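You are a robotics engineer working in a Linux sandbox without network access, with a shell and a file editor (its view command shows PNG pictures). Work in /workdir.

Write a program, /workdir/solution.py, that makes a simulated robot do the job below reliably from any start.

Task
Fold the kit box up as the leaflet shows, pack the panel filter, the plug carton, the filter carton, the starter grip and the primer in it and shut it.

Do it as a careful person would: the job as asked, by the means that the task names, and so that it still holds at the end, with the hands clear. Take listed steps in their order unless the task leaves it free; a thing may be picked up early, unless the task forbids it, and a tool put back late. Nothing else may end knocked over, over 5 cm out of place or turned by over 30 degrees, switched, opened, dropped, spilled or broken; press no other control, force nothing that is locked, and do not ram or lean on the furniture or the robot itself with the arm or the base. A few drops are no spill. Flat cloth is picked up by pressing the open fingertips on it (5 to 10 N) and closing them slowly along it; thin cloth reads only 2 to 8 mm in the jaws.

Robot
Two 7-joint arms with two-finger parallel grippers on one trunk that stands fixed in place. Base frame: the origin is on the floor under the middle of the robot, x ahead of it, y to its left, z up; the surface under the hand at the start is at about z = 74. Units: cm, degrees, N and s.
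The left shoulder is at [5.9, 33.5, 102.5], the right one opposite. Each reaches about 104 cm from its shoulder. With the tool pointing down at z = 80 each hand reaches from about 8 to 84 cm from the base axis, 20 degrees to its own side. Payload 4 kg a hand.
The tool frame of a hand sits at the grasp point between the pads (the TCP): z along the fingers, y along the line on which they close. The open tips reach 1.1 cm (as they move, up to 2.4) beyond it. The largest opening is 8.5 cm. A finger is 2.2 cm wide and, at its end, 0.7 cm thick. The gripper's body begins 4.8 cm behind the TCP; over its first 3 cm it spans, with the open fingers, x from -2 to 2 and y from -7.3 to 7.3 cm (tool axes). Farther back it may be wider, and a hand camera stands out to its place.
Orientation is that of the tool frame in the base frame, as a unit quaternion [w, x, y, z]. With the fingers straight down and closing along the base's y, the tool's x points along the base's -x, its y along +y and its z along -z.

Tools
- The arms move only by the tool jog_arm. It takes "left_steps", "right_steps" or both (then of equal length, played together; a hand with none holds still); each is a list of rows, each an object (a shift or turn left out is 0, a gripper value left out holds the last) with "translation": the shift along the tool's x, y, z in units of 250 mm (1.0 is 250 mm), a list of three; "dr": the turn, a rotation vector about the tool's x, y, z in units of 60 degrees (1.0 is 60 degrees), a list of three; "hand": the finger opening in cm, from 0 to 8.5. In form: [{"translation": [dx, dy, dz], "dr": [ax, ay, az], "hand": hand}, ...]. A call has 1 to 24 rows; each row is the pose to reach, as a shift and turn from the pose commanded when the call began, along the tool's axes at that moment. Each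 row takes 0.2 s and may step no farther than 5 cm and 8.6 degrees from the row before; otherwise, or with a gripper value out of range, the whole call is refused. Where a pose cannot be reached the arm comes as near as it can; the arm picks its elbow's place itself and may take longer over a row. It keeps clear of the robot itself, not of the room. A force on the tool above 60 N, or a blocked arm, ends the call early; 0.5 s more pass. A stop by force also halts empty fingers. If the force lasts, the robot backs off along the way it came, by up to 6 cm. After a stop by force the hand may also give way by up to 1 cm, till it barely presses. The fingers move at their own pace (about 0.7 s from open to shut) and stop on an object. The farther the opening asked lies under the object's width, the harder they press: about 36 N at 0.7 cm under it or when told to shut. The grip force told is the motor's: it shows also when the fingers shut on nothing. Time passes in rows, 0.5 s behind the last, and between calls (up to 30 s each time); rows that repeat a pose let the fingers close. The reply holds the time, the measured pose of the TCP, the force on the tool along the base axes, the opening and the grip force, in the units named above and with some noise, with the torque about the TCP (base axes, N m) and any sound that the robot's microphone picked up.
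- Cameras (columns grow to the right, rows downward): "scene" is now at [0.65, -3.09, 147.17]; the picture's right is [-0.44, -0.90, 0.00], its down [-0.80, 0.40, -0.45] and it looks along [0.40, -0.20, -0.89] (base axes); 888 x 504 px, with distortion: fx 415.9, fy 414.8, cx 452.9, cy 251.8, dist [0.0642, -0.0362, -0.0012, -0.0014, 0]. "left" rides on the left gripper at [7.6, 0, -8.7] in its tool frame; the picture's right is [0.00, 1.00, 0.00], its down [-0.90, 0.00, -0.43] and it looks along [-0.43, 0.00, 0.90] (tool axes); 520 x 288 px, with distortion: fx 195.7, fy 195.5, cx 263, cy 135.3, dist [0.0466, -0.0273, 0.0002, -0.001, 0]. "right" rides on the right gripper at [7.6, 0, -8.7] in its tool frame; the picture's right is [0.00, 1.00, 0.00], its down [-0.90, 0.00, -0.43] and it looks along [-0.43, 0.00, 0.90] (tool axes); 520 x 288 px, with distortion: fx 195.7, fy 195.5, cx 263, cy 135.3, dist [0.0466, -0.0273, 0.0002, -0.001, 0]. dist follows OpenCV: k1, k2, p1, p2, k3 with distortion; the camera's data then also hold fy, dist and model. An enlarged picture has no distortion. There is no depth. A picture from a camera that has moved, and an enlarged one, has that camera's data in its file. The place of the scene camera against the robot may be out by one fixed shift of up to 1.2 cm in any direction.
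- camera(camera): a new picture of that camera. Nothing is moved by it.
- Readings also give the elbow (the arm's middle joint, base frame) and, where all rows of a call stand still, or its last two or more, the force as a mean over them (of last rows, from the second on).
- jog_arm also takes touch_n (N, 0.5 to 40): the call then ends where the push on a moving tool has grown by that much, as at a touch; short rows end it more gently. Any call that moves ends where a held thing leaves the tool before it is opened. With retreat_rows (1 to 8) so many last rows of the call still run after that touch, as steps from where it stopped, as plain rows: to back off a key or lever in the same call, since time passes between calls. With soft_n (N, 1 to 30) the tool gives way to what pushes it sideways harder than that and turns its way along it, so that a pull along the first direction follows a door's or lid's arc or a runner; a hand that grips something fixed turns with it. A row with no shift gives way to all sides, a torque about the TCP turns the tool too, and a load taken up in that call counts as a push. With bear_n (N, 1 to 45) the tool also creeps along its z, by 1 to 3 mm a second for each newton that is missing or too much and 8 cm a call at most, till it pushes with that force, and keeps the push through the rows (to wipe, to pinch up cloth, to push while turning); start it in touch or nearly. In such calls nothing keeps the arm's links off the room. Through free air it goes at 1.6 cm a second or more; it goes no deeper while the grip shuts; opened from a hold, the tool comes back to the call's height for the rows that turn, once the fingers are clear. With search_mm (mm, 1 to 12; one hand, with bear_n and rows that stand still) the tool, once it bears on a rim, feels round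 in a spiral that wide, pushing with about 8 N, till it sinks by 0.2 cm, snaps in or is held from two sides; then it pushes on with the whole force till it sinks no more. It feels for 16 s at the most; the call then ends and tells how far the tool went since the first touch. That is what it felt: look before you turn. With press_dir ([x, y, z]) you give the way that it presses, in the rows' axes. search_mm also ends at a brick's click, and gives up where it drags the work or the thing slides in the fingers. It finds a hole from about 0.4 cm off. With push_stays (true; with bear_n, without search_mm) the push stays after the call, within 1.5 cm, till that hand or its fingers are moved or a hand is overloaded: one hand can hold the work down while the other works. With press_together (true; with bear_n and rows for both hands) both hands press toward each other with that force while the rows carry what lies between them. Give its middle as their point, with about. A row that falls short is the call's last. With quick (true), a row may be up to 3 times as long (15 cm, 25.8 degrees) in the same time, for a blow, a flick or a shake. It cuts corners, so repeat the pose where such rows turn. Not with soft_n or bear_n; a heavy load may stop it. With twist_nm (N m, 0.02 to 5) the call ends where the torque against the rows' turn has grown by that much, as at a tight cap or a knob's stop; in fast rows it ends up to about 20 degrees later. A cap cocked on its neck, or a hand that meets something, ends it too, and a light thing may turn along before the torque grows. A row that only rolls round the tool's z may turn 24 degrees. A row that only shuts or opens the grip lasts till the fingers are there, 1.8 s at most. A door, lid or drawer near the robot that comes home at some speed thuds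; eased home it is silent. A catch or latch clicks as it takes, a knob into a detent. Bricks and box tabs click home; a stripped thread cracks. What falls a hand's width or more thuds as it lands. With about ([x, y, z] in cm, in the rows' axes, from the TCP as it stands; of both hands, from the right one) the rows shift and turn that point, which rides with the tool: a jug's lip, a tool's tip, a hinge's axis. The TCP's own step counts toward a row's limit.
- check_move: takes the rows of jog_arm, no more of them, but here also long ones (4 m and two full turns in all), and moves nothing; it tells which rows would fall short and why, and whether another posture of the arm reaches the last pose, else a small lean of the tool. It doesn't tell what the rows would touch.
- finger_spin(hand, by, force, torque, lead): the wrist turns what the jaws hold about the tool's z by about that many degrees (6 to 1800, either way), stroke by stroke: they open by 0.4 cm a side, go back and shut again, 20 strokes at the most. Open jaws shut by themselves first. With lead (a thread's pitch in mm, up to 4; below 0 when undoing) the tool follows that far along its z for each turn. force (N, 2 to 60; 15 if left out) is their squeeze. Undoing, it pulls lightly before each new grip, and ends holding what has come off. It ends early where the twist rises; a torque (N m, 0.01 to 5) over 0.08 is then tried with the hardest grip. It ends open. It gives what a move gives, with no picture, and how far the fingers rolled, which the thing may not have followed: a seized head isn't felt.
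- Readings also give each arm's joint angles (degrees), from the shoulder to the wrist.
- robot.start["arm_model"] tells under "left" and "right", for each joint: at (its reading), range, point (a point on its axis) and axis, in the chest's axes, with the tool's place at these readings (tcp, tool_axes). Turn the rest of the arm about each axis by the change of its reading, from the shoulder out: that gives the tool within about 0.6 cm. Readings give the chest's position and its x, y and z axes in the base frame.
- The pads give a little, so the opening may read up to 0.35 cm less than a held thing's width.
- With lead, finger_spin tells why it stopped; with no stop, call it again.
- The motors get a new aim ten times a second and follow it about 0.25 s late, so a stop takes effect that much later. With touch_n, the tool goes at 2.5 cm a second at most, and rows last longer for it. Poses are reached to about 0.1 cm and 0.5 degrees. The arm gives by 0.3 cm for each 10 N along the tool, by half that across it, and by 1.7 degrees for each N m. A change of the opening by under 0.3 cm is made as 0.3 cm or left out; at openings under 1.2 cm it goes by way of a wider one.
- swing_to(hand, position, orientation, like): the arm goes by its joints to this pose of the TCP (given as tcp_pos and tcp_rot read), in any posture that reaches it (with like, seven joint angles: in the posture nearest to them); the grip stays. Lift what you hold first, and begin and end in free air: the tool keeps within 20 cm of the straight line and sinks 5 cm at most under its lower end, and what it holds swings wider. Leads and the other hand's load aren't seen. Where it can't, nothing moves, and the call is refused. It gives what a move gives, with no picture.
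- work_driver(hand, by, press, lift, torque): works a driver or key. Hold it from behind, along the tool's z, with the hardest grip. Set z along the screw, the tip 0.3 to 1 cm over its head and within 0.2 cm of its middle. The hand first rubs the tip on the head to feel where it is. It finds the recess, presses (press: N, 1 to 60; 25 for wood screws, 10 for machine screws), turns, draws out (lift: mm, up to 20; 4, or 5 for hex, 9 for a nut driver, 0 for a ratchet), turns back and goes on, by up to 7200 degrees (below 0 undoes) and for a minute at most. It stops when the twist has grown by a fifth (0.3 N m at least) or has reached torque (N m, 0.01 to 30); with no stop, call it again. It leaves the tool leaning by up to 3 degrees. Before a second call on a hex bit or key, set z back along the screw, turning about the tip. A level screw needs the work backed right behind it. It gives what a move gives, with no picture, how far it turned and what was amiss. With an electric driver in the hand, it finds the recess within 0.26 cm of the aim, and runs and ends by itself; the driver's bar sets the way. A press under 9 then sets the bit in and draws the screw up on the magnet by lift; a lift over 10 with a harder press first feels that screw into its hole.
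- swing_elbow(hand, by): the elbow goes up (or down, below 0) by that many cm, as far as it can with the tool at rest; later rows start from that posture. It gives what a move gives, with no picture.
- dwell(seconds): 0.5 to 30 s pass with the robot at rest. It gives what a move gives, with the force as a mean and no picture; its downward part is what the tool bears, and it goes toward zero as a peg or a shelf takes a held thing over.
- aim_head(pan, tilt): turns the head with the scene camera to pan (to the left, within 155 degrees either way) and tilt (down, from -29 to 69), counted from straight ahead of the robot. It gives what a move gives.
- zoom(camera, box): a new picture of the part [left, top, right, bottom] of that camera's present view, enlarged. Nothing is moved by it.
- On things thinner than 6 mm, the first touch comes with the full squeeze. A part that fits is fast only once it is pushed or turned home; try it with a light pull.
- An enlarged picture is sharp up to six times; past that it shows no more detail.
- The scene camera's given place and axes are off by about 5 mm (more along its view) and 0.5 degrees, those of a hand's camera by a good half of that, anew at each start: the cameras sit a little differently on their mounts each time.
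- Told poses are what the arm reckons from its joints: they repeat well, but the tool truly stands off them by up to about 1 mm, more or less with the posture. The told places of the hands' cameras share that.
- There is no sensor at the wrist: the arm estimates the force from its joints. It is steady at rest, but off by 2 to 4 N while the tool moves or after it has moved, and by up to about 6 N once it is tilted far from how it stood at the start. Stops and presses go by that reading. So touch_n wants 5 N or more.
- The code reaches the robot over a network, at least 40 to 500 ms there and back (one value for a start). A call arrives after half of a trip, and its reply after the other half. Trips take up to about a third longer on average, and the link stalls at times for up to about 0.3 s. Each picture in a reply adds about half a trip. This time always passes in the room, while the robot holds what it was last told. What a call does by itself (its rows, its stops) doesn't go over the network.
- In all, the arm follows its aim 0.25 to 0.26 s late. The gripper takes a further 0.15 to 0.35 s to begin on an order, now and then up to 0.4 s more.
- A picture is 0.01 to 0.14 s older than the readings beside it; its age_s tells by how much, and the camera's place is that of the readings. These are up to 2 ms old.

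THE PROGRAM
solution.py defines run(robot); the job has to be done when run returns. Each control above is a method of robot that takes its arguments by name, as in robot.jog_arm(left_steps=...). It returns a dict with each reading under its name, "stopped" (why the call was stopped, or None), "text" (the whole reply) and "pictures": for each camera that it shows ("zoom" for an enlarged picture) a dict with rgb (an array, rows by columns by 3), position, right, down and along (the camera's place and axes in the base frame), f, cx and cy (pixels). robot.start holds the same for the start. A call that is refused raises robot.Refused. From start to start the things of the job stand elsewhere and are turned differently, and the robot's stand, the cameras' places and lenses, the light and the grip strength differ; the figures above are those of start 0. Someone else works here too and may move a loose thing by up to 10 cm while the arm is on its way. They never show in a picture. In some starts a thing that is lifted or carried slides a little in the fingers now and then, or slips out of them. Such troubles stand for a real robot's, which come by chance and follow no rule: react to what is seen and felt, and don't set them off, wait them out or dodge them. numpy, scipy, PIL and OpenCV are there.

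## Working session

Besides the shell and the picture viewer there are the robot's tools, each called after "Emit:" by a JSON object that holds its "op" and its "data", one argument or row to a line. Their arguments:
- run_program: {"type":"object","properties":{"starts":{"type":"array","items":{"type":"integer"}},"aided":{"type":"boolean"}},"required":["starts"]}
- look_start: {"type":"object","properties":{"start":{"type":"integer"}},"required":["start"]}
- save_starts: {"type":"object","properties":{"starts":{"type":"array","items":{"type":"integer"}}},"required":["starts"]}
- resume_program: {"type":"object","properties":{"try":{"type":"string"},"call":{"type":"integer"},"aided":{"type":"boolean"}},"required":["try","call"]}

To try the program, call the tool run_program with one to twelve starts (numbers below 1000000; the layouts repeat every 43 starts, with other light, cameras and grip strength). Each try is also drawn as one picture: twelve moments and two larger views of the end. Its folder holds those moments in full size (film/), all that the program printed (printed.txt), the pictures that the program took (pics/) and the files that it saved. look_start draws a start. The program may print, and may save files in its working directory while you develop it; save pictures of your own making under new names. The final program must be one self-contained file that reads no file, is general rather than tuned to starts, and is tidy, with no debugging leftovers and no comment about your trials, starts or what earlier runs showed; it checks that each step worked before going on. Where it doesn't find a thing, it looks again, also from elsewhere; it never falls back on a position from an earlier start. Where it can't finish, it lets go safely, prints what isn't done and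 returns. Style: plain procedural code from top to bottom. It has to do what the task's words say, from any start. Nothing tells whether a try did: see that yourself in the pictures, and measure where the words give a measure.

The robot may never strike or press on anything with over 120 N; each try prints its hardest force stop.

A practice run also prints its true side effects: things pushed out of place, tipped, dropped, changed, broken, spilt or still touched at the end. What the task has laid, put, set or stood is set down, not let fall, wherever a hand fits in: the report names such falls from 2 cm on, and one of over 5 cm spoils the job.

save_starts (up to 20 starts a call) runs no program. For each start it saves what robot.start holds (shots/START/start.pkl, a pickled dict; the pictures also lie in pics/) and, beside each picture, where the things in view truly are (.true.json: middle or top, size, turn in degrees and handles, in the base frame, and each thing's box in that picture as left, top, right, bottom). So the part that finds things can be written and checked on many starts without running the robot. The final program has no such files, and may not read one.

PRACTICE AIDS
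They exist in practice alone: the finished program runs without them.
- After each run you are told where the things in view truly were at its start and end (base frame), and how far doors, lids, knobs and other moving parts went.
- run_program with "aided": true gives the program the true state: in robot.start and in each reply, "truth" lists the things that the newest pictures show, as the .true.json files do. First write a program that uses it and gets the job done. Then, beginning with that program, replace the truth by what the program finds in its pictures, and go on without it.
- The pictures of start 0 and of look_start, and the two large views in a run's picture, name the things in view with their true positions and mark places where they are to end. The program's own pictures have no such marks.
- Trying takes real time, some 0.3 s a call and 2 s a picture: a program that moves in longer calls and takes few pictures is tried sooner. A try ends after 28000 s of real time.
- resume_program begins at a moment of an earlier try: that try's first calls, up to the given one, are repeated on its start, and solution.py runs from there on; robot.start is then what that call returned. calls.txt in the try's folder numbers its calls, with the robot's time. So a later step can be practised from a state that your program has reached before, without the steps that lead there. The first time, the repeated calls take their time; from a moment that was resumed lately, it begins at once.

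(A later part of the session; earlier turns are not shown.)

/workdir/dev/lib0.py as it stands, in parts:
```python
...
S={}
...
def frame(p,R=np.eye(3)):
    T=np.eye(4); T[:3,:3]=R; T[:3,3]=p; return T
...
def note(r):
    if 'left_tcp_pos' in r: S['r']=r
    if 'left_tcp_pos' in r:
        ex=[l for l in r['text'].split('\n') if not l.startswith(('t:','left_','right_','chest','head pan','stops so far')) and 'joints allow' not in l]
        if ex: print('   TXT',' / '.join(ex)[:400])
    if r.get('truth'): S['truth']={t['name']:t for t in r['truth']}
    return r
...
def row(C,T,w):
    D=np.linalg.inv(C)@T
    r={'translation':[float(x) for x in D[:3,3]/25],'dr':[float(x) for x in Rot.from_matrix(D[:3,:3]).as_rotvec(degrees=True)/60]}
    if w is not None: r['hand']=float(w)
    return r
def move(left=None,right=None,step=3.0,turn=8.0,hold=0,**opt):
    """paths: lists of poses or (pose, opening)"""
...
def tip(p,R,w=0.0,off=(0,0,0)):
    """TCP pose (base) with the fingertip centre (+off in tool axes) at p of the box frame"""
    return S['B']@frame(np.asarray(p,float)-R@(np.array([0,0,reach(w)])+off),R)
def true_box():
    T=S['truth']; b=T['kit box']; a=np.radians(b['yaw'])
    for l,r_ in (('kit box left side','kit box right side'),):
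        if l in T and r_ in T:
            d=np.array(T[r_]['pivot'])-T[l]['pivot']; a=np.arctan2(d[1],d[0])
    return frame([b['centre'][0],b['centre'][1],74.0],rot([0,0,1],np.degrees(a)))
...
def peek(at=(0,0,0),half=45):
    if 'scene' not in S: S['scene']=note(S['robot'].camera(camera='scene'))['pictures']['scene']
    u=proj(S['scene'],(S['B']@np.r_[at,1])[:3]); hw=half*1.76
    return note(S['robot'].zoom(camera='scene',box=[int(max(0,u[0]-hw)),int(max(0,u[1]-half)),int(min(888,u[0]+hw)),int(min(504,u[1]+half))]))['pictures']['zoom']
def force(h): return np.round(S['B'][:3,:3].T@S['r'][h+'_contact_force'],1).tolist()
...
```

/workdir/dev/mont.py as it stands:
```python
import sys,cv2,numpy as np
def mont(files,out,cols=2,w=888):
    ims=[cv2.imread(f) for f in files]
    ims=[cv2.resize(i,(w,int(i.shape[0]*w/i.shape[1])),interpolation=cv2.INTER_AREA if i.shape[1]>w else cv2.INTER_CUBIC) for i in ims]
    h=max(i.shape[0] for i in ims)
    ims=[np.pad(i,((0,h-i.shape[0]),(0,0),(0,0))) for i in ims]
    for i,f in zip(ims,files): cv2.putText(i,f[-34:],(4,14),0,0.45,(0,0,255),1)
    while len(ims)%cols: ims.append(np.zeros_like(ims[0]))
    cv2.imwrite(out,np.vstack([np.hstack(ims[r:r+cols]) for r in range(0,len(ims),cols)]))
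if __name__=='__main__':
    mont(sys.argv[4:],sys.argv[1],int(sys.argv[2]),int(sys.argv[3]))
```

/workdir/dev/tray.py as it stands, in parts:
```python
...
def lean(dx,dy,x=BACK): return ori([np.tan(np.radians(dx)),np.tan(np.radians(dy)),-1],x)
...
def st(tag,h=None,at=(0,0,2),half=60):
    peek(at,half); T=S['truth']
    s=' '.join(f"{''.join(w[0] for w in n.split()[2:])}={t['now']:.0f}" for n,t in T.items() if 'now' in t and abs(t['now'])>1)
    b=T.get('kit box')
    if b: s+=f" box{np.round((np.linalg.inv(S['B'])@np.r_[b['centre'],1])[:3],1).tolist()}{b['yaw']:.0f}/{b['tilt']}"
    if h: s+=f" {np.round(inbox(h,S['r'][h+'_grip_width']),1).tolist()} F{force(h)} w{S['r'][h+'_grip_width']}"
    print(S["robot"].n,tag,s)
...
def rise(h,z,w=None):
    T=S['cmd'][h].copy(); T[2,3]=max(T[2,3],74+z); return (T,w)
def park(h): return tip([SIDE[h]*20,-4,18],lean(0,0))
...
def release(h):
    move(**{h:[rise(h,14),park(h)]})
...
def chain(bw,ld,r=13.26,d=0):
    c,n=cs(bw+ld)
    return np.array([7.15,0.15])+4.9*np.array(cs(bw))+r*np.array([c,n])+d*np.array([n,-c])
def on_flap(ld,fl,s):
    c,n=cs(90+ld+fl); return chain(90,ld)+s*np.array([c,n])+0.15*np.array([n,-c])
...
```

Emit:
{"op": "resume_program", "data": {
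  "try": "032_start6",
  "call": 215,
  "aided": true
}}

```text
start 6: the program ran to its end; ended at 523 s after 44 calls; force stops 0; side effects: kit box flap is still touched; picture: runs/033_start6/film.png
truly, at the start (base frame, cm): kit box middle [52.3, 0.2, 74.1], turned -94.0 degrees; panel filter middle [47.8, 22.6, 75.0], turned 95.0 degrees; kit box inside top [52.5, 0.2, 74.3], turned -94.0 degrees; plug carton middle [40.5, 37.8, 75.1], turned 4.0 degrees; filter carton middle [60.1, -32.9, 75.1], turned 4.0 degrees; starter grip middle [47.1, -21.7, 74.9], turned -60.0 degrees; primer middle [54.0, 28.0, 75.1], turned 152.0 degrees; kit box right side middle [51.4, -11.9, 74.1], turned to 0.0 degrees (shut 90.0, open 0.0); kit box right front ear middle [41.7, -11.1, 74.1], turned to -0.0 degrees (shut 90.0, open 0.0); kit box left front ear middle [43.5, 13.0, 74.1], turned to -0.0 degrees (shut 90.0, open 0.0); kit box right back ear middle [61.0, -12.6, 74.1], turned to 0.0 degrees (shut 90.0, open 0.0); kit box left side middle [53.2, 12.3, 74.1], turned to 0.0 degrees (shut 90.0, open 0.0); kit box left back ear middle [62.7, 11.6, 74.1], turned to 0.0 degrees (shut 90.0, open 0.0); kit box right lid wing middle [70.5, -12.2, 74.1], turned to 0.0 degrees (shut 90.0, open 0.0); kit box front wall middle [42.7, 0.9, 74.1], turned to -0.0 degrees (shut 90.0, open 0.0); kit box back wall middle [61.9, -0.5, 74.1], turned to -0.0 degrees (shut 90.0, open 0.0)
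truly, at the end (base frame, cm): kit box middle [41.3, -7.8, 74.1], turned -150.0 degrees; panel filter middle [47.8, 22.6, 75.0], turned 95.0 degrees; kit box inside top [41.4, -8.0, 74.3], turned -150.0 degrees; plug carton middle [40.5, 37.8, 75.1], turned 4.0 degrees; filter carton middle [60.1, -32.9, 75.1], turned 4.0 degrees; starter grip middle [47.1, -21.7, 74.9], turned -60.0 degrees; primer middle [54.0, 28.0, 75.1], turned 152.0 degrees; kit box lid flap middle [44.4, -13.3, 92.2], turned to 55.5 degrees (shut 90.0, open 0.0); kit box right lid wing middle [37.0, -18.6, 84.7], turned to 93.2 degrees (shut 90.0, open 0.0); kit box lid middle [45.8, -15.7, 84.7], turned to 44.4 degrees (shut 90.0, open 0.0); kit box right back ear middle [38.7, -17.3, 76.6], turned to 86.6 degrees (shut 90.0, open 0.0); kit box right side middle [32.9, -12.7, 76.6], turned to 89.0 degrees (shut 90.0, open 0.0); kit box left lid wing middle [52.9, -9.5, 84.7], turned to 88.1 degrees (shut 90.0, open 0.0); kit box back wall middle [45.6, -15.3, 76.1], turned to 53.8 degrees (shut 90.0, open 0.0); kit box wall top middle [37.9, -1.9, 79.1], turned to 84.1 degrees (shut 90.0, open 0.0); kit box left back ear middle [50.8, -10.4, 76.6], turned to 86.6 degrees (shut 90.0, open 0.0)
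truly, parts that move: kit box right side turns from 90 (shut) to 0 (open) degrees: 0 at the start, 0 to 89 on the way, 89 at the end; kit box right front ear turns from 90 (shut) to 0 (open) degrees: -0 at the start, -0 to 89.6 on the way, 89.6 at the end; kit box left front ear turns from 90 (shut) to 0 (open) degrees: -0 at the start, -0 to 89.6 on the way, 89.6 at the end; kit box right back ear turns from 90 (shut) to 0 (open) degrees: 0 at the start, 0 to 90 on the way, 86.6 at the end; kit box left side turns from 90 (shut) to 0 (open) degrees: 0 at the start, 0 to 89 on the way, 89 at the end; kit box left back ear turns from 90 (shut) to 0 (open) degrees: 0 at the start, 0 to 90 on the way, 86.6 at the end; kit box right lid wing turns from 90 (shut) to 0 (open) degrees: 0 at the start, 0 to 93.4 on the way, 93.2 at the end; kit box front wall turns from 90 (shut) to 0 (open) degrees: -0 at the start, -0 to 90.5 on the way, 89.4 at the end
219 90 lf=46 l=7 wt=84 ls=89 fw=90 iw=95 rlw=93 llw=88 lbe=89 box[0.0, -0.0, 0.2]-96/0 [-0.0, 9.4, 16.4] F[-1.3, 2.8, -3.7] w0.0
221 20 lf=46 l=18 wt=84 ls=89 fw=90 iw=95 rlw=93 llw=88 lbe=90 box[0.1, 0.0, 0.2]-96/0 [0.1, 4.8, 15.7] F[-1.0, 2.5, -3.5] w0.0
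223 56 l=54 lf=46 llw=88 wt=84 ls=89 rlw=93 fw=90 iw=95 bw=90 box[0.1, 0.0, 0.1]-96/0 [0.1, 1.4, 10.3] F[0.6, 0.1, 0.4] w0.0
226 rel l=53 lf=46 rlw=93 wt=84 bw=90 llw=88 rbe=90 iw=95 fw=89 box[0.1, -0.1, 0.1]-96/0 [0.1, 1.5, 10.2] F[0.6, 1.3, -0.6] w0.0
231 touch l=62 lf=51 wt=84 rlw=93 lfe=90 bw=90 iw=95 fw=89 llw=88 box[0.1, 0.2, 0.1]-96/0 [-3.9, -7.7, 10.5] F[-0.4, -0.1, -0.4] w0.0
234 brace bw=90 lf=52 lbe=90 rbe=90 l=62 wt=84 lfe=90 iw=95 fw=89 box[0.1, 0.2, 0.1]-97/0 [0.0, 8.6, 2.7] F[-1.8, 1.5, -0.7] w7.07
236 63,75 bw=90 lf=71 lbe=90 rbe=90 wt=84 l=63 lfe=90 iw=95 fw=89 box[0.1, 0.1, 0.1]-97/0 [-3.9, -7.4, 9.5] F[-0.5, -2.6, 1.6] w0.0
238 64,90 bw=90 lf=82 lbe=90 rbe=90 wt=84 l=64 lfe=90 iw=95 fw=89 box[0.1, 0.1, 0.1]-97/0 [-4.0, -7.1, 9.0] F[-1.2, -3.4, 2.0] w0.0
240 66,102 bw=90 lf=93 wt=84 lbe=90 rbe=90 l=66 lfe=90 iw=95 fw=89 box[-0.0, 0.1, 0.1]-97/0 [-4.0, -6.9, 8.3] F[-0.5, -4.9, 1.5] w0.0
242 70,102 bw=90 lf=95 wt=84 lbe=90 rbe=90 lfe=90 l=70 iw=95 fw=89 box[0.1, 0.1, 0.1]-97/0 [-4.0, -7.0, 7.4] F[-0.3, -4.2, 1.1] w0.0
244 74,100 bw=90 lf=94 wt=84 lbe=90 rbe=90 iw=95 fw=89 l=72 llw=88 box[0.1, 0.1, 0.1]-97/0 [-4.0, -7.2, 6.6] F[-0.8, -3.8, 5.0] w0.0
246 78,98 bw=90 lf=96 wt=84 iw=95 fw=89 lbe=90 rbe=90 l=72 llw=88 box[0.1, 0.1, 0.1]-97/0 [-4.0, -7.3, 5.6] F[-1.1, -3.1, 2.2] w0.0
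248 back bw=90 lf=82 wt=84 fw=89 lbe=90 iw=95 rbe=90 l=73 llw=88 box[0.1, 0.0, 0.2]-97/0 [-3.9, -8.4, 5.6] F[0.4, -1.1, -0.1] w0.0
250 above lf=56 l=45 llw=88 wt=84 fw=89 iw=95 rlw=93 lbe=87 bw=57 box[9.4, 0.7, 0.1]-143/0 [-2.0, -3.4, 10.4] F[-1.0, -0.1, 0.3] w0.0
252 pressed lf=56 l=45 wt=84 fw=89 iw=95 llw=88 ls=89 rfe=90 rlw=93 box[9.4, 0.7, 0.1]-143/0 [-2.0, -3.4, 5.0] F[-1.3, 0.3, 0.9] w0.0
256 end lf=56 rlw=93 l=44 rbe=87 rs=89 llw=88 bw=54 wt=84 lbe=87 box[9.2, -1.3, 0.1]-150/0 [20.1, -3.9, 18.1] F[-1.7, -1.7, -1.9] w0.0
259 end lf=56 rlw=93 l=44 rbe=87 rs=89 llw=88 bw=54 wt=84 lbe=87 box[9.2, -1.3, 0.1]-150/0 [20.1, -3.9, 18.1] F[-1.7, -1.7, -1.9] w0.0
```

```bash
cd /workdir
cat > dev/e2.py <<'E'
def main(robot):
    R=lean(15,0); R2=lean(0,0); h='right'
    def p(ld,fl,s=2.3,dz=0):
        y,z=on_flap(ld,fl,s); return tip([-4,y-1.1,z+dz+0.15],R)
    for ld,fl in ((66,115),(70,114),(74,112),(78,110)):
        move(left=[p(ld,fl)],step=0.4,hold=2); st(f'{ld},{fl}','left',(0,0,5),60)
    T=S['cmd']['left']; U=frame(T[:3,3]+S['B'][:3,:3]@[0,-1.8,0],T[:3,:3])
    move(left=[U],step=0.4,hold=3); st('back','left',(0,0,5),60)
    robot.dwell(seconds=10); st('back','left',(0,0,5),60)
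    move(left=[rise('left',12),tip([-2,-3.5,10.5],R2)]); st('above','left',(0,0,5),60)
    move(left=[tip([-2,-3.5,5.1],R2)],step=0.5,hold=3); st('pressed','left',(0,0,5),60)
    move(left=[tip([-2,-3.5,8],R2)],step=0.5); release('left');  st('up',h,(0,0,5),45)
    move(right=[tip([0,10,2.5],R2,7)]); release('right'); st('end',h,(0,0,5),45)
    robot.dwell(seconds=30); robot.dwell(seconds=30); st('end',h,(0,0,5),45)
E
./mk e2 33 240
```

```text
/workdir/runs/033_start6
```

Emit:
{"op": "resume_program", "data": {
  "try": "033_start6",
  "call": 240,
  "aided": true
}}

```text
start 6: the program crashed; ended at 463 s after 14 calls; force stops 0; side effects: kit box lid is still touched; picture: runs/034_start6/film.png
truly, at the start (base frame, cm): kit box middle [52.3, 0.2, 74.1], turned -94.0 degrees; panel filter middle [47.8, 22.6, 75.0], turned 95.0 degrees; kit box inside top [52.5, 0.2, 74.3], turned -94.0 degrees; plug carton middle [40.5, 37.8, 75.1], turned 4.0 degrees; filter carton middle [60.1, -32.9, 75.1], turned 4.0 degrees; starter grip middle [47.1, -21.7, 74.9], turned -60.0 degrees; primer middle [54.0, 28.0, 75.1], turned 152.0 degrees; kit box right side middle [51.4, -11.9, 74.1], turned to 0.0 degrees (shut 90.0, open 0.0); kit box right front ear middle [41.7, -11.1, 74.1], turned to -0.0 degrees (shut 90.0, open 0.0); kit box left front ear middle [43.5, 13.0, 74.1], turned to -0.0 degrees (shut 90.0, open 0.0); kit box right back ear middle [61.0, -12.6, 74.1], turned to 0.0 degrees (shut 90.0, open 0.0); kit box left side middle [53.2, 12.3, 74.1], turned to 0.0 degrees (shut 90.0, open 0.0); kit box left back ear middle [62.7, 11.6, 74.1], turned to 0.0 degrees (shut 90.0, open 0.0); kit box right lid wing middle [70.5, -12.2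, 74.1], turned to 0.0 degrees (shut 90.0, open 0.0); kit box front wall middle [42.7, 0.9, 74.1], turned to -0.0 degrees (shut 90.0, open 0.0); kit box back wall middle [61.9, -0.5, 74.1], turned to -0.0 degrees (shut 90.0, open 0.0)
truly, at the end (base frame, cm): kit box middle [41.2, 1.4, 74.1], turned -96.0 degrees; panel filter middle [47.8, 22.6, 75.0], turned 95.0 degrees; kit box inside top [41.4, 1.3, 74.3], turned -96.0 degrees; plug carton middle [40.5, 37.8, 75.1], turned 4.0 degrees; filter carton middle [60.1, -32.9, 75.1], turned 4.0 degrees; starter grip middle [47.1, -21.7, 74.9], turned -60.0 degrees; primer middle [54.0, 28.0, 75.1], turned 152.0 degrees; kit box back wall middle [49.4, 0.5, 76.4], turned to 65.3 degrees (shut 90.0, open 0.0); kit box lid flap middle [42.6, 1.2, 90.7], turned to 61.1 degrees (shut 90.0, open 0.0); kit box lid middle [47.5, 0.7, 84.6], turned to 50.6 degrees (shut 90.0, open 0.0); kit box left back ear middle [48.8, 7.6, 76.6], turned to 87.6 degrees (shut 90.0, open 0.0); kit box right back ear middle [47.4, -6.3, 76.6], turned to 87.6 degrees (shut 90.0, open 0.0); kit box wall top middle [34.4, 2.1, 79.1], turned to 84.2 degrees (shut 90.0, open 0.0); kit box left lid wing middle [46.6, 10.1, 84.1], turned to 88.1 degrees (shut 90.0, open 0.0); kit box inner wall middle [34.8, 2.0, 76.7], turned to 94.9 degrees (shut 90.0, open 0.0); kit box front wall middle [34.1, 2.1, 76.6], turned to 89.4 degrees (shut 90.0, open 0.0)
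truly, parts that move: kit box right side turns from 90 (shut) to 0 (open) degrees: 0 at the start, 0 to 89 on the way, 89 at the end; kit box right front ear turns from 90 (shut) to 0 (open) degrees: -0 at the start, -0 to -0 on the way, -0 at the end; kit box left front ear turns from 90 (shut) to 0 (open) degrees: -0 at the start, -0 to 90.2 on the way, 89.6 at the end; kit box right back ear turns from 90 (shut) to 0 (open) degrees: 0 at the start, 0 to 90 on the way, 87.6 at the end; kit box left side turns from 90 (shut) to 0 (open) degrees: 0 at the start, 0 to 89 on the way, 89 at the end; kit box left back ear turns from 90 (shut) to 0 (open) degrees: 0 at the start, 0 to 89.9 on the way, 87.6 at the end; kit box right lid wing turns from 90 (shut) to 0 (open) degrees: 0 at the start, 0 to 93.4 on the way, 93.4 at the end; kit box front wall turns from 90 (shut) to 0 (open) degrees: -0 at the start, -0 to 90.5 on the way, 89.4 at the end
   TXT 4.21 times; it has an f, cx and cy of its own
243 66,115 bw=89 lf=106 wt=84 lbe=90 rbe=90 lfe=90 l=66 iw=95 fw=89 box[-0.0, 0.1, 0.1]-97/0 [-4.0, -6.3, 8.2] F[0.1, -5.9, 1.2] w0.0
245 70,114 bw=90 lf=106 wt=84 lbe=90 lfe=90 rbe=90 l=70 iw=95 fw=89 box[-0.0, 0.1, 0.1]-97/0 [-4.0, -6.5, 7.3] F[-0.6, -3.0, 3.0] w0.0
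247 74,112 bw=90 lf=106 wt=84 lfe=90 lbe=90 rbe=90 iw=95 fw=89 l=74 box[-0.0, 0.1, 0.1]-97/0 [-4.0, -6.7, 6.4] F[-0.2, -3.1, 1.3] w0.0
249 78,110 bw=90 lf=102 wt=84 lfe=90 iw=95 fw=89 lbe=90 rbe=90 l=78 box[-0.0, 0.1, 0.1]-97/0 [-4.0, -6.9, 5.5] F[0.8, -3.1, 0.1] w0.0
251 back bw=86 lf=80 wt=84 lfe=90 fw=89 iw=95 lbe=89 rbe=89 l=77 box[0.0, -0.3, 0.1]-97/0 [-4.0, -8.5, 5.6] F[-1.0, -1.4, 0.2] w0.0
253 back bw=86 lf=80 wt=84 lfe=90 fw=89 iw=95 lbe=89 rbe=89 l=77 box[0.0, -0.3, 0.1]-97/0 [-4.0, -8.5, 5.6] F[-1.0, -1.4, 0.2] w0.0
   TXT left hand out of reach, approached as far as the arm can: row 4 (row 4: the arm would meet the other arm; short by 1.9 cm and 5.0 degrees)
Traceback (most recent call last):
  File "solution.py", line 129, in run
    main(p)
    ~~~~^^^
  File "solution.py", line 304, in main
    move(left=[rise('left',12),tip([-2,-3.5,10.5],R2)]); st('above','left',(0,0,5),60)
    ~~~~^^^^^^^^^^^^^^^^^^^^^^^^^^^^^^^^^^^^^^^^^^^^^^^
  File "solution.py", line 55, in move
    if not r['stopped'] and 'out of reach' in r['text']: r['stopped']='short'; raise RuntimeError('short')
                                                                               ^^^^^^^^^^^^^^^^^^^^^^^^^^^
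RuntimeError: short
```

```bash
cd /workdir
cat > dev/e2.py <<'E'
def main(robot):
    R=lean(15,0); RP=lean(-25,0); h='right'
    def p(ld,fl,s=2.6,dz=0):
        y,z=on_flap(ld,fl,s); return tip([-4,y-1.1,z+dz+0.15],R)
    def g(ld,dz=0):
        y,z=chain(90,ld,8.5,0.15); return tip([0,y+1.1,z+0.25+dz],RP)
    move(left=[p(63,65)],right=[g(64,-0.1)],step=0.4,hold=1)
    for ld,fl in ((64,90),(65,112)):
        move(left=[p(ld,fl)],right=[g(ld+1,-0.2)],step=0.4,hold=2); st(f'{ld},{fl}','left',(0,0,5),60)
    for ld,fl in ((70,112),(75,110)):
        move(left=[p(ld,fl,2.4)],right=[g(ld+1,-0.2)],step=0.4,hold=2); st(f'{ld},{fl}','left',(0,0,5),60); print(force('right'))
    T=S['cmd']['left']; U=frame(T[:3,3]+S['B'][:3,:3]@[0,-2.8,0],T[:3,:3])
    move(left=[U],right=[g(78,-0.2)],step=0.4,hold=3); st('back','left',(0,0,5),60)
    move(right=[g(90,-0.3)],step=0.4,hold=3); st('pressed','right',(0,0,5),60)
    move(right=[rise(h,8)],step=0.4); move(left=[rise('left',12),park('left')]); release('right'); st('end',h,(0,0,5),45)
    robot.dwell(seconds=30); robot.dwell(seconds=30); st('end',h,(0,0,5),45)
E
./mk e2 33 231
```

```text
/workdir/runs/033_start6
```

Emit:
{"op": "resume_program", "data": {
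  "try": "033_start6",
  "call": 231,
  "aided": true
}}

```text
start 6: the program ran to its end; ended at 513 s after 21 calls; force stops 0; side effects: none; picture: runs/035_start6/film.png
truly, at the start (base frame, cm): kit box middle [52.3, 0.2, 74.1], turned -94.0 degrees; panel filter middle [47.8, 22.6, 75.0], turned 95.0 degrees; kit box inside top [52.5, 0.2, 74.3], turned -94.0 degrees; plug carton middle [40.5, 37.8, 75.1], turned 4.0 degrees; filter carton middle [60.1, -32.9, 75.1], turned 4.0 degrees; starter grip middle [47.1, -21.7, 74.9], turned -60.0 degrees; primer middle [54.0, 28.0, 75.1], turned 152.0 degrees; kit box right side middle [51.4, -11.9, 74.1], turned to 0.0 degrees (shut 90.0, open 0.0); kit box right front ear middle [41.7, -11.1, 74.1], turned to -0.0 degrees (shut 90.0, open 0.0); kit box left front ear middle [43.5, 13.0, 74.1], turned to -0.0 degrees (shut 90.0, open 0.0); kit box right back ear middle [61.0, -12.6, 74.1], turned to 0.0 degrees (shut 90.0, open 0.0); kit box left side middle [53.2, 12.3, 74.1], turned to 0.0 degrees (shut 90.0, open 0.0); kit box left back ear middle [62.7, 11.6, 74.1], turned to 0.0 degrees (shut 90.0, open 0.0); kit box right lid wing middle [70.5, -12.2, 74.1], turned to 0.0 degrees (shut 90.0, open 0.0); kit box front wall middle [42.7, 0.9, 74.1], turned to -0.0 degrees (shut 90.0, open 0.0); kit box back wall middle [61.9, -0.5, 74.1], turned to -0.0 degrees (shut 90.0, open 0.0)
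truly, at the end (base frame, cm): kit box middle [45.6, 0.6, 74.1], turned -99.0 degrees; panel filter middle [47.8, 22.6, 75.0], turned 95.0 degrees; kit box inside top [45.8, 0.6, 74.3], turned -99.0 degrees; plug carton middle [40.5, 37.8, 75.1], turned 4.0 degrees; filter carton middle [60.1, -32.9, 75.1], turned 4.0 degrees; starter grip middle [47.1, -21.7, 74.9], turned -60.0 degrees; primer middle [54.0, 28.0, 75.1], turned 152.0 degrees; kit box right lid wing middle [51.6, -9.5, 84.5], turned to 93.3 degrees (shut 90.0, open 0.0); kit box left lid wing middle [54.3, 8.7, 84.5], turned to 88.1 degrees (shut 90.0, open 0.0); kit box right side middle [44.2, -9.0, 76.6], turned to 89.0 degrees (shut 90.0, open 0.0); kit box left side middle [47.1, 10.2, 76.6], turned to 89.0 degrees (shut 90.0, open 0.0); kit box left front ear middle [39.9, 8.3, 76.7], turned to 89.6 degrees (shut 90.0, open 0.0); kit box right front ear middle [37.8, -5.0, 76.7], turned to 89.6 degrees (shut 90.0, open 0.0); kit box lid flap middle [52.3, -0.4, 92.4], turned to 35.9 degrees (shut 90.0, open 0.0); kit box wall top middle [38.8, 1.7, 79.1], turned to 84.2 degrees (shut 90.0, open 0.0); kit box right back ear middle [51.5, -7.3, 76.6], turned to 86.2 degrees (shut 90.0, open 0.0)
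truly, parts that move: kit box right side turns from 90 (shut) to 0 (open) degrees: 0 at the start, 0 to 89 on the way, 89 at the end; kit box right front ear turns from 90 (shut) to 0 (open) degrees: -0 at the start, -0 to 89.6 on the way, 89.6 at the end; kit box left front ear turns from 90 (shut) to 0 (open) degrees: -0 at the start, -0 to 90.2 on the way, 89.6 at the end; kit box right back ear turns from 90 (shut) to 0 (open) degrees: 0 at the start, 0 to 90 on the way, 86.2 at the end; kit box left side turns from 90 (shut) to 0 (open) degrees: 0 at the start, 0 to 89 on the way, 89 at the end; kit box left back ear turns from 90 (shut) to 0 (open) degrees: 0 at the start, 0 to 83.9 on the way, 83.9 at the end; kit box right lid wing turns from 90 (shut) to 0 (open) degrees: 0 at the start, 0 to 93.4 on the way, 93.3 at the end; kit box front wall turns from 90 (shut) to 0 (open) degrees: -0 at the start, -0 to 90.5 on the way, 89.4 at the end
   TXT 4.21 times; it has an f, cx and cy of its own
235 64,90 l=69 lf=51 wt=84 lfe=90 fw=89 iw=95 rlw=93 llw=88 bw=90 box[0.1, 1.4, 0.1]-97/0 [-4.0, -7.1, 8.7] F[-1.0, -0.6, 2.2] w0.0
237 65,112 l=72 lf=51 wt=84 lfe=90 fw=89 iw=95 rlw=93 llw=88 rfe=90 box[0.1, 2.4, 0.1]-98/0 [-4.0, -6.2, 8.1] F[-1.8, -0.5, 0.9] w0.0
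239 70,112 l=75 lf=49 wt=84 lfe=90 fw=89 iw=95 rlw=93 rfe=90 llw=88 box[0.1, 2.4, 0.1]-98/0 [-4.0, -6.4, 7.2] F[-1.0, 0.3, 0.3] w0.0
[-1.3, 2.1, -0.8]
241 75,110 l=79 lf=48 wt=84 lfe=90 fw=89 iw=95 rlw=93 rfe=90 llw=88 box[0.2, 2.4, 0.1]-98/0 [-4.0, -6.7, 6.2] F[-1.2, -0.9, 0.0] w0.0
[-1.3, 1.4, -0.2]
243 back l=80 wt=84 lf=47 iw=95 lfe=90 fw=89 rlw=93 rfe=90 rs=89 box[0.3, 2.3, 0.1]-98/0 [-4.0, -9.5, 6.1] F[-0.3, -0.5, -0.8] w0.0
245 pressed l=87 wt=84 lf=16 iw=95 fw=89 lfe=90 rfe=90 rlw=93 rs=89 box[0.3, 2.3, 0.1]-98/0 [0.0, -0.0, 5.7] F[0.9, 0.4, 6.6] w0.0
249 end rlw=93 llw=88 rs=89 ls=89 lfe=90 rfe=90 lf=36 wt=84 rbe=86 box[0.4, 2.1, 0.1]-99/0 [20.1, -3.9, 18.1] F[-2.7, -0.4, -0.8] w0.0
252 end rlw=93 llw=88 rs=89 ls=89 lfe=90 rfe=90 lf=36 wt=84 rbe=86 box[0.4, 2.1, 0.1]-99/0 [20.1, -3.9, 18.1] F[-2.7, -0.4, -0.8] w0.0
```

```bash
cd /workdir
cat > dev/e2.py <<'E'
def main(robot):
    R=lean(15,0); RP=lean(-25,0); h='right'; R2=lean(0,0)
    def p(ld,fl,s=2.3,dz=0,dy=0):
        y,z=on_flap(ld,fl,s); return tip([-4,y-1.1+dy,z+dz+0.15],R)
    def g(ld,dz=0):
        y,z=chain(90,ld,7.5,0.15); return tip([3,y+1.1,z+0.25+dz],RP)
    move(left=[p(78,110,dz=-1.1)],step=0.4,hold=2); st('on wall','left',(0,0,5),60)
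    move(right=[tip([0,9.5,2.5],R2,7),tip([0,9.5,9],R2,7),(tip([3,6,11],RP),0),g(78,2)]); st('unbraced','left',(0,0,5),60)
    move(right=[g(79,-0.1)],step=0.4,hold=1); st('touch','right',(0,0,5),60)
    move(left=[p(78,110,dz=0.1),p(78,110,dz=0.2,dy=-2.2)],step=0.4,hold=1); st('back','left',(0,0,5),60)
    move(right=[g(90,-0.4)],step=0.4,hold=3); st('pressed','right',(0,0,5),60)
    move(right=[rise(h,8)],step=0.4); move(left=[rise('left',12),park('left')]); release('right'); st('end',h,(0,0,5),45)
    robot.dwell(seconds=30); robot.dwell(seconds=30); st('end',h,(0,0,5),45)
E
./mk e2 34 249
```

```text
/workdir/runs/034_start6
```

Emit:
{"op": "resume_program", "data": {
  "try": "034_start6",
  "call": 249,
  "aided": true
}}

```text
start 6: the program ran to its end; ended at 531 s after 18 calls; force stops 0; side effects: none; picture: runs/036_start6/film.png
truly, at the start (base frame, cm): kit box middle [52.3, 0.2, 74.1], turned -94.0 degrees; panel filter middle [47.8, 22.6, 75.0], turned 95.0 degrees; kit box inside top [52.5, 0.2, 74.3], turned -94.0 degrees; plug carton middle [40.5, 37.8, 75.1], turned 4.0 degrees; filter carton middle [60.1, -32.9, 75.1], turned 4.0 degrees; starter grip middle [47.1, -21.7, 74.9], turned -60.0 degrees; primer middle [54.0, 28.0, 75.1], turned 152.0 degrees; kit box right side middle [51.4, -11.9, 74.1], turned to 0.0 degrees (shut 90.0, open 0.0); kit box right front ear middle [41.7, -11.1, 74.1], turned to -0.0 degrees (shut 90.0, open 0.0); kit box left front ear middle [43.5, 13.0, 74.1], turned to -0.0 degrees (shut 90.0, open 0.0); kit box right back ear middle [61.0, -12.6, 74.1], turned to 0.0 degrees (shut 90.0, open 0.0); kit box left side middle [53.2, 12.3, 74.1], turned to 0.0 degrees (shut 90.0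, open 0.0); kit box left back ear middle [62.7, 11.6, 74.1], turned to 0.0 degrees (shut 90.0, open 0.0); kit box right lid wing middle [70.5, -12.2, 74.1], turned to 0.0 degrees (shut 90.0, open 0.0); kit box front wall middle [42.7, 0.9, 74.1], turned to -0.0 degrees (shut 90.0, open 0.0); kit box back wall middle [61.9, -0.5, 74.1], turned to -0.0 degrees (shut 90.0, open 0.0)
truly, at the end (base frame, cm): kit box middle [43.9, 1.0, 74.1], turned -98.0 degrees; panel filter middle [47.8, 22.6, 75.0], turned 95.0 degrees; kit box inside top [44.1, 1.0, 74.3], turned -98.0 degrees; plug carton middle [40.5, 37.8, 75.1], turned 4.0 degrees; filter carton middle [60.1, -32.9, 75.1], turned 4.0 degrees; starter grip middle [47.1, -21.7, 74.9], turned -60.0 degrees; primer middle [54.0, 28.0, 75.1], turned 152.0 degrees; kit box right side middle [42.6, -8.6, 76.6], turned to 89.6 degrees (shut 90.0, open 0.0); kit box right lid wing middle [43.1, -8.1, 77.0], turned to 92.2 degrees (shut 90.0, open 0.0); kit box left side middle [45.3, 10.6, 76.6], turned to 89.6 degrees (shut 90.0, open 0.0); kit box left lid wing middle [45.7, 10.1, 77.0], turned to 88.1 degrees (shut 90.0, open 0.0); kit box left front ear middle [38.1, 8.6, 76.6], turned to 89.6 degrees (shut 90.0, open 0.0); kit box right front ear middle [36.2, -4.7, 76.6], turned to 89.6 degrees (shut 90.0, open 0.0); kit box right back ear middle [49.7, -6.8, 76.6], turned to 89.6 degrees (shut 90.0, open 0.0); kit box left back ear middle [51.7, 6.9, 76.6], turned to 89.6 degrees (shut 90.0, open 0.0); kit box wall top middle [37.1, 2.0, 79.1], turned to 84.2 degrees (shut 90.0, open 0.0)
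truly, parts that move: kit box right side turns from 90 (shut) to 0 (open) degrees: 0 at the start, 0 to 89.6 on the way, 89.6 at the end; kit box right front ear turns from 90 (shut) to 0 (open) degrees: -0 at the start, -0 to 90.1 on the way, 89.6 at the end; kit box left front ear turns from 90 (shut) to 0 (open) degrees: -0 at the start, -0 to 89.6 on the way, 89.6 at the end; kit box right back ear turns from 90 (shut) to 0 (open) degrees: 0 at the start, 0 to 89.6 on the way, 89.6 at the end; kit box left side turns from 90 (shut) to 0 (open) degrees: 0 at the start, 0 to 89.6 on the way, 89.6 at the end; kit box left back ear turns from 90 (shut) to 0 (open) degrees: 0 at the start, 0 to 89.6 on the way, 89.6 at the end; kit box right lid wing turns from 90 (shut) to 0 (open) degrees: 0 at the start, 0 to 93.4 on the way, 92.2 at the end; kit box front wall turns from 90 (shut) to 0 (open) degrees: -0 at the start, -0 to 90.5 on the way, 89.4 at the end
   TXT 4.21 times; it has an f, cx and cy of its own
252 on wall bw=89 lf=102 wt=84 iw=95 fw=90 rbe=90 l=80 llw=88 ls=89 rfe=90 box[0.1, 0.1, 0.1]-97/0 [-4.0, -6.8, 5.2] F[-1.9, -6.0, 19.3] w0.0
254 unbraced lf=97 wt=84 l=83 iw=95 fw=90 rlw=93 llw=88 ls=89 rs=89 bw=86 box[0.1, 0.1, 0.1]-97/0 [-4.0, -6.8, 5.2] F[-2.0, -5.5, 19.3] w0.0
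256 touch l=83 lf=97 wt=84 iw=95 fw=90 rlw=93 rs=89 llw=88 bw=86 ls=89 box[0.1, 0.1, 0.1]-97/0 [3.0, 1.1, 6.8] F[0.5, -0.0, -1.8] w0.0
258 back l=82 wt=84 lf=92 rlw=93 fw=89 iw=95 rs=89 bw=86 rfe=90 llw=88 box[0.1, 0.3, 0.1]-98/0 [-3.9, -8.9, 5.8] F[-1.1, 0.9, -1.1] w0.0
260 pressed l=94 wt=84 rlw=92 fw=89 rs=90 iw=95 lf=85 bw=88 rfe=90 ls=90 box[0.2, 0.3, 0.1]-98/0 [3.1, 0.9, 5.1] F[-1.7, -0.8, 2.2] w0.0
264 end rs=90 rlw=92 ls=90 llw=88 lfe=90 rfe=90 rbe=90 lbe=90 wt=84 l=94 box[0.2, 0.3, 0.1]-98/0 [20.1, -3.9, 18.0] F[-1.8, 0.2, -3.3] w0.0
267 end rs=90 rlw=92 ls=90 llw=88 lfe=90 rfe=90 rbe=90 lbe=90 wt=84 l=94 box[0.2, 0.3, 0.1]-98/0 [20.1, -3.9, 18.0] F[-1.8, 0.2, -3.3] w0.0
```

```bash
cd /workdir
python3 dev/mont.py tmp/m1.png 2 800 $(ls runs/036_start6/pics/*zoom.png | sed -n '1p;$p')
```

```text
(no output)
```

View /workdir/tmp/m1.png

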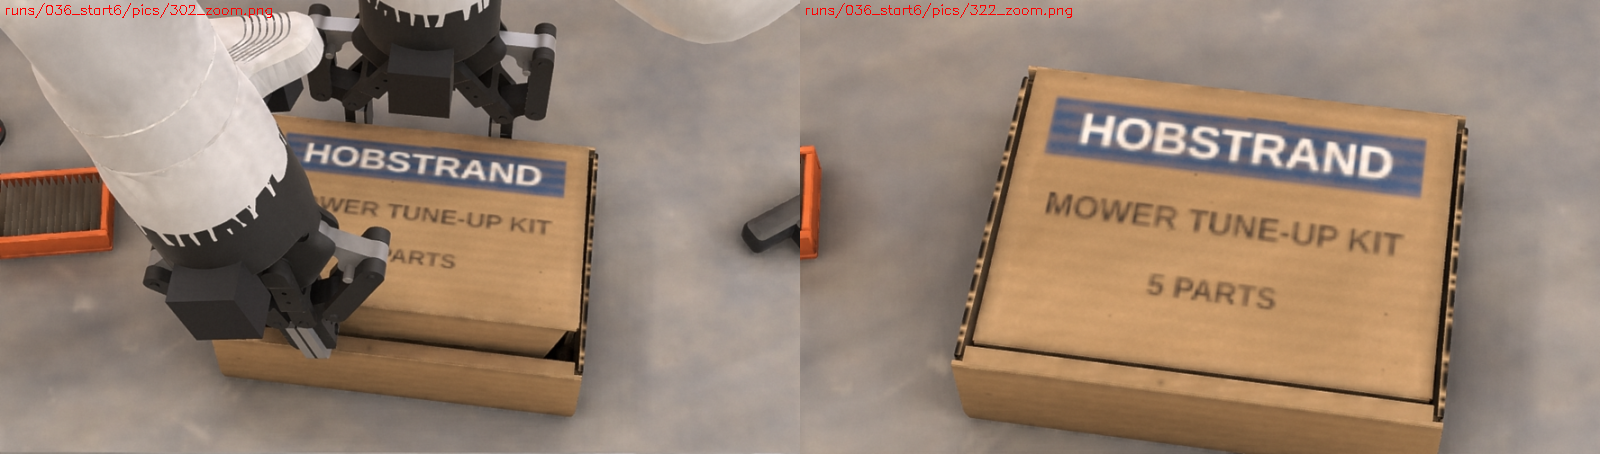

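```bash
cd /workdir; python3 dev/mont.py tmp/m1.png 4 480 $(for i in $(seq 0 19); do echo shots/$i/pics/000_scene.png; done); python3 tmp/lay.py > tmp/lay.txt; cut -c1-150 tmp/lay.txt; cp tmp/m1.png tmp/m2.png; python3 dev/mont.py tmp/m1.png 4 480 $(for i in $(seq 0 19); do echo shots/$i/pics/000_scene.png; done)
```

```text
0 c[55.  -4.2] +4 reach [61 66 60 65] front x 37/37  pane[-20, 18] plug[-19, -22] filt[22, 4] star[34, -21] prim[-25, 3]
1 c[46.1  0.9] +8 reach [50 55 55 59] front x 27/28  pane[-21, 9] plug[-24, 32] filt[24, 5] star[23, -14] prim[-24, 2]
2 c[54.  11.9] +6 reach [55 60 66 71] front x 35/36  pane[-30, -2] plug[-29, -17] filt[25, 6] star[22, -12] prim[-21, 14]
3 c[53.9  1.5] -32 reach [67 70 52 57] front x 34/39  pane[-21, -20] plug[-11, -28] filt[25, -4] star[21, 21] prim[-21, 7]
4 c[42.8 16.9] -13 reach [48 51 55 60] front x 23/25  pane[-21, 0] plug[-19, -11] filt[38, -2] star[32, 12] prim[-10, 32]
5 c[47.2  8.2] +9 reach [48 53 59 64] front x 28/30  pane[-22, 7] plug[-23, -2] filt[26, -4] star[36, -10] prim[-28, -10]
6 c[52.3  0.2] -4 reach [59 64 57 62] front x 34/35  pane[-22, -6] plug[-37, -14] filt[32, 10] star[22, -4] prim[-28, 0]
7 c[47.8 11.4] -23 reach [56 59 53 59] front x 28/31  pane[-23, 6] plug[-9, -26] filt[29, 13] star[29, -1] prim[-19, -4]
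8 c[51.6  1.3] -8 reach [59 63 56 61] front x 33/34  pane[-13, -20] plug[-27, -14] filt[21, -10] star[23, 2] prim[-33, 15]
9 c[49.   0.2] +32 reach [47 52 63 66] front x 29/34  pane[-28, 13] plug[-27, -1] filt[30, -6] star[12, -27] prim[-23, 8]
10 c[48.   0.8] -16 reach [58 62 50 55] front x 28/31  pane[-29, -9] plug[-19, -20] filt[21, -8] star[30, 2] prim[-22, 20]
11 c[57.2 14.4] +12 reach [57 61 72 77] front x 38/40  pane[-39, -6] plug[-31, -16] filt[20, -18] star[24, -6] prim[-19, -11]
12 c[45.2  2.3] +7 reach [49 54 54 59] front x 26/28  pane[-21, -4] plug[-21, 7] filt[25, -16] star[24, 21] prim[-26, -13]
13 c[56.  -5.2] +24 reach [57 63 66 69] front x 36/40  pane[-31, -10] plug[-21, -13] filt[24, -23] star[1, -26] prim[-26, 4]
14 c[52.1  1. ] -13 reach [61 65 55 60] front x 33/35  pane[-22, -14] plug[-30, -3] filt[22, -13] star[31, 7] prim[-22, -21]
15 c[50.6  5.1] +7 reach [53 58 60 65] front x 32/33  pane[-28, 11] plug[-20, -5] filt[24, -14] star[40, -8] prim[-28, 24]
16 c[43.1 -1. ] -1 reach [50 55 49 54] front x 25/25  pane[-21, -16] plug[-35, 0] filt[25, -10] star[21, 1] prim[-20, 20]
17 c[53.1 10.1] -19 reach [61 64 58 63] front x 33/36  pane[23, -8] plug[-21, 13] filt[34, 13] star[22, 3] prim[-22, -3]
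18 c[55.4  5. ] -16 reach [63 67 59 64] front x 36/38  pane[-24, 13] plug[-26, -14] filt[23, -8] star[25, 11] prim[-19, 0]
19 c[56.7 12.8] +2 reach [59 63 68 73] front x 39/39  pane[-20, -23] plug[3, -26] filt[38, -25] star[23, -2] prim[-24, 6]
```

View /workdir/tmp/m1.png

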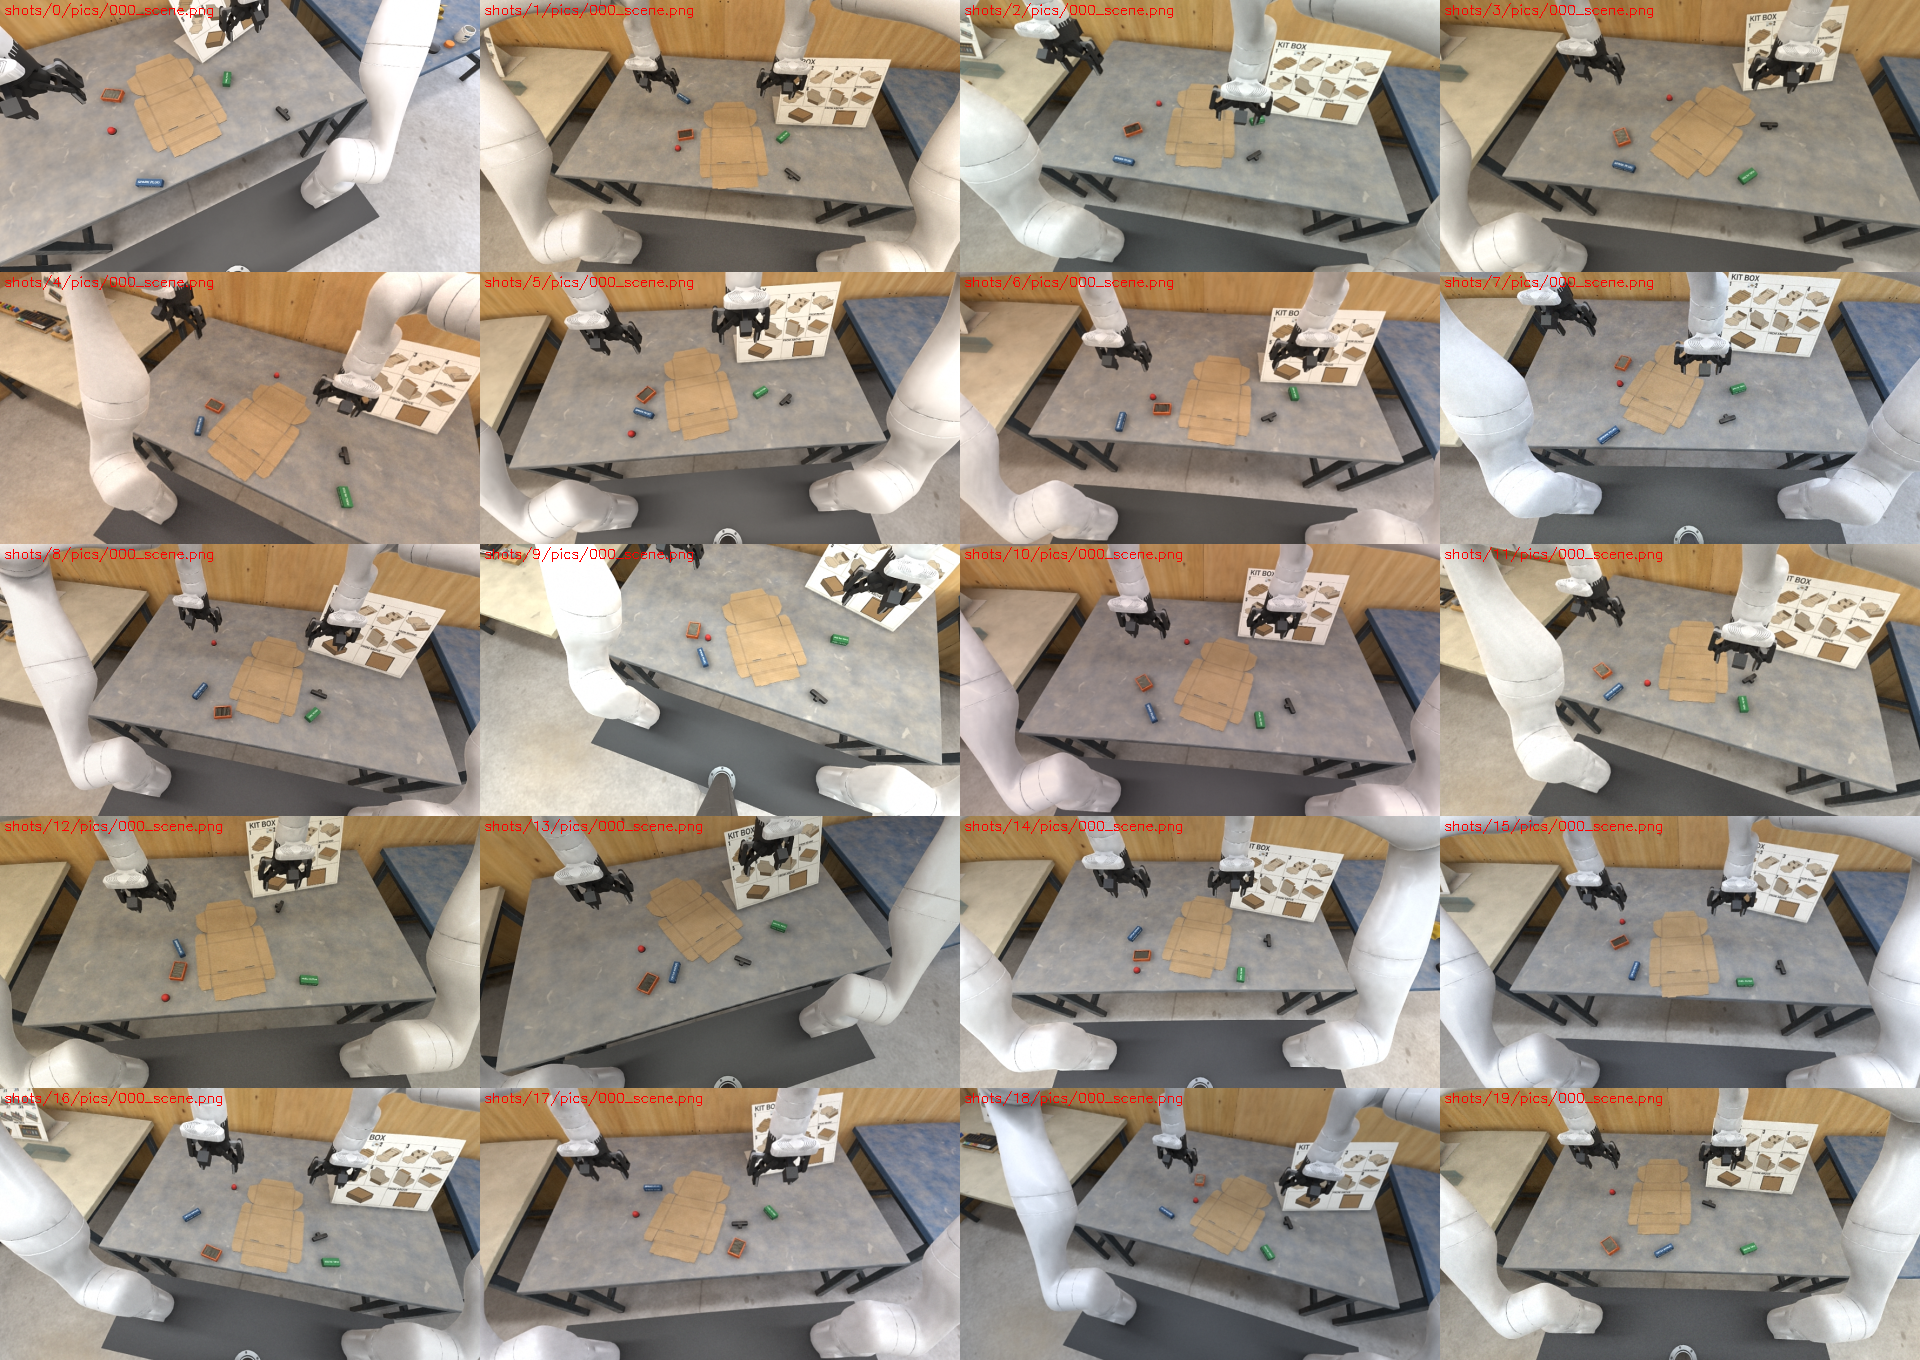

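```bash
cd /workdir
cat > dev/e3.py <<'E'
def main(robot):
    T0=dict(S['truth']); R0=lean(0,0,[-1,0,0])
    robot.aim_head(pan=0,tilt=55)
    P=lambda x,y,z: frame([x,y,z],R0)
    move(left=[P(35,53,100)],right=[P(35,-53,100)],step=5)
    r=note(robot.camera(camera='scene')); T0.update(S['truth']); S['scene']=r['pictures']['scene']
    S['B']=true_box(); log={'truth':T0,'B':S['B']}
    peek((0,5,0),125)
    inv=np.linalg.inv(S['B'])
    names=['panel filter','plug carton','filter carton','starter grip','primer']
    for n in names[:]:
        if n in T0: peek((inv@np.r_[T0[n]['centre'],1])[:3],42)
    F=[0,-1,0]
    move(left=[tip([-13,-3,22],lean(0,0,F))],right=[tip([13,-3,22],lean(0,0,F))],step=5,hold=1)
    robot.camera(camera='left'); robot.camera(camera='right')
    try:
        move(left=[tip([-14,2,22],lean(0,0,[1,0,0])),tip([-13,8,22],lean(0,0))],right=[tip([14,2,22],lean(0,0,[-1,0,0])),tip([13,8,22],lean(0,0))],step=5,hold=1)
    except RuntimeError: pass
    robot.camera(camera='left'); robot.camera(camera='right')
    print(S['r']['left_joint angles'],S['r']['right_joint angles'])
    c=robot.check_move(right_steps=[row(S['cmd']['right'],tip([0,-14,2],lean(0,38,[1,0,0])),None)])
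    print({k:(v if k!='pictures' else 0) for k,v in c.items()})
    pickle.dump(log,open('log.pkl','wb'))
E
./mk e3
```

```text
(no output)
```

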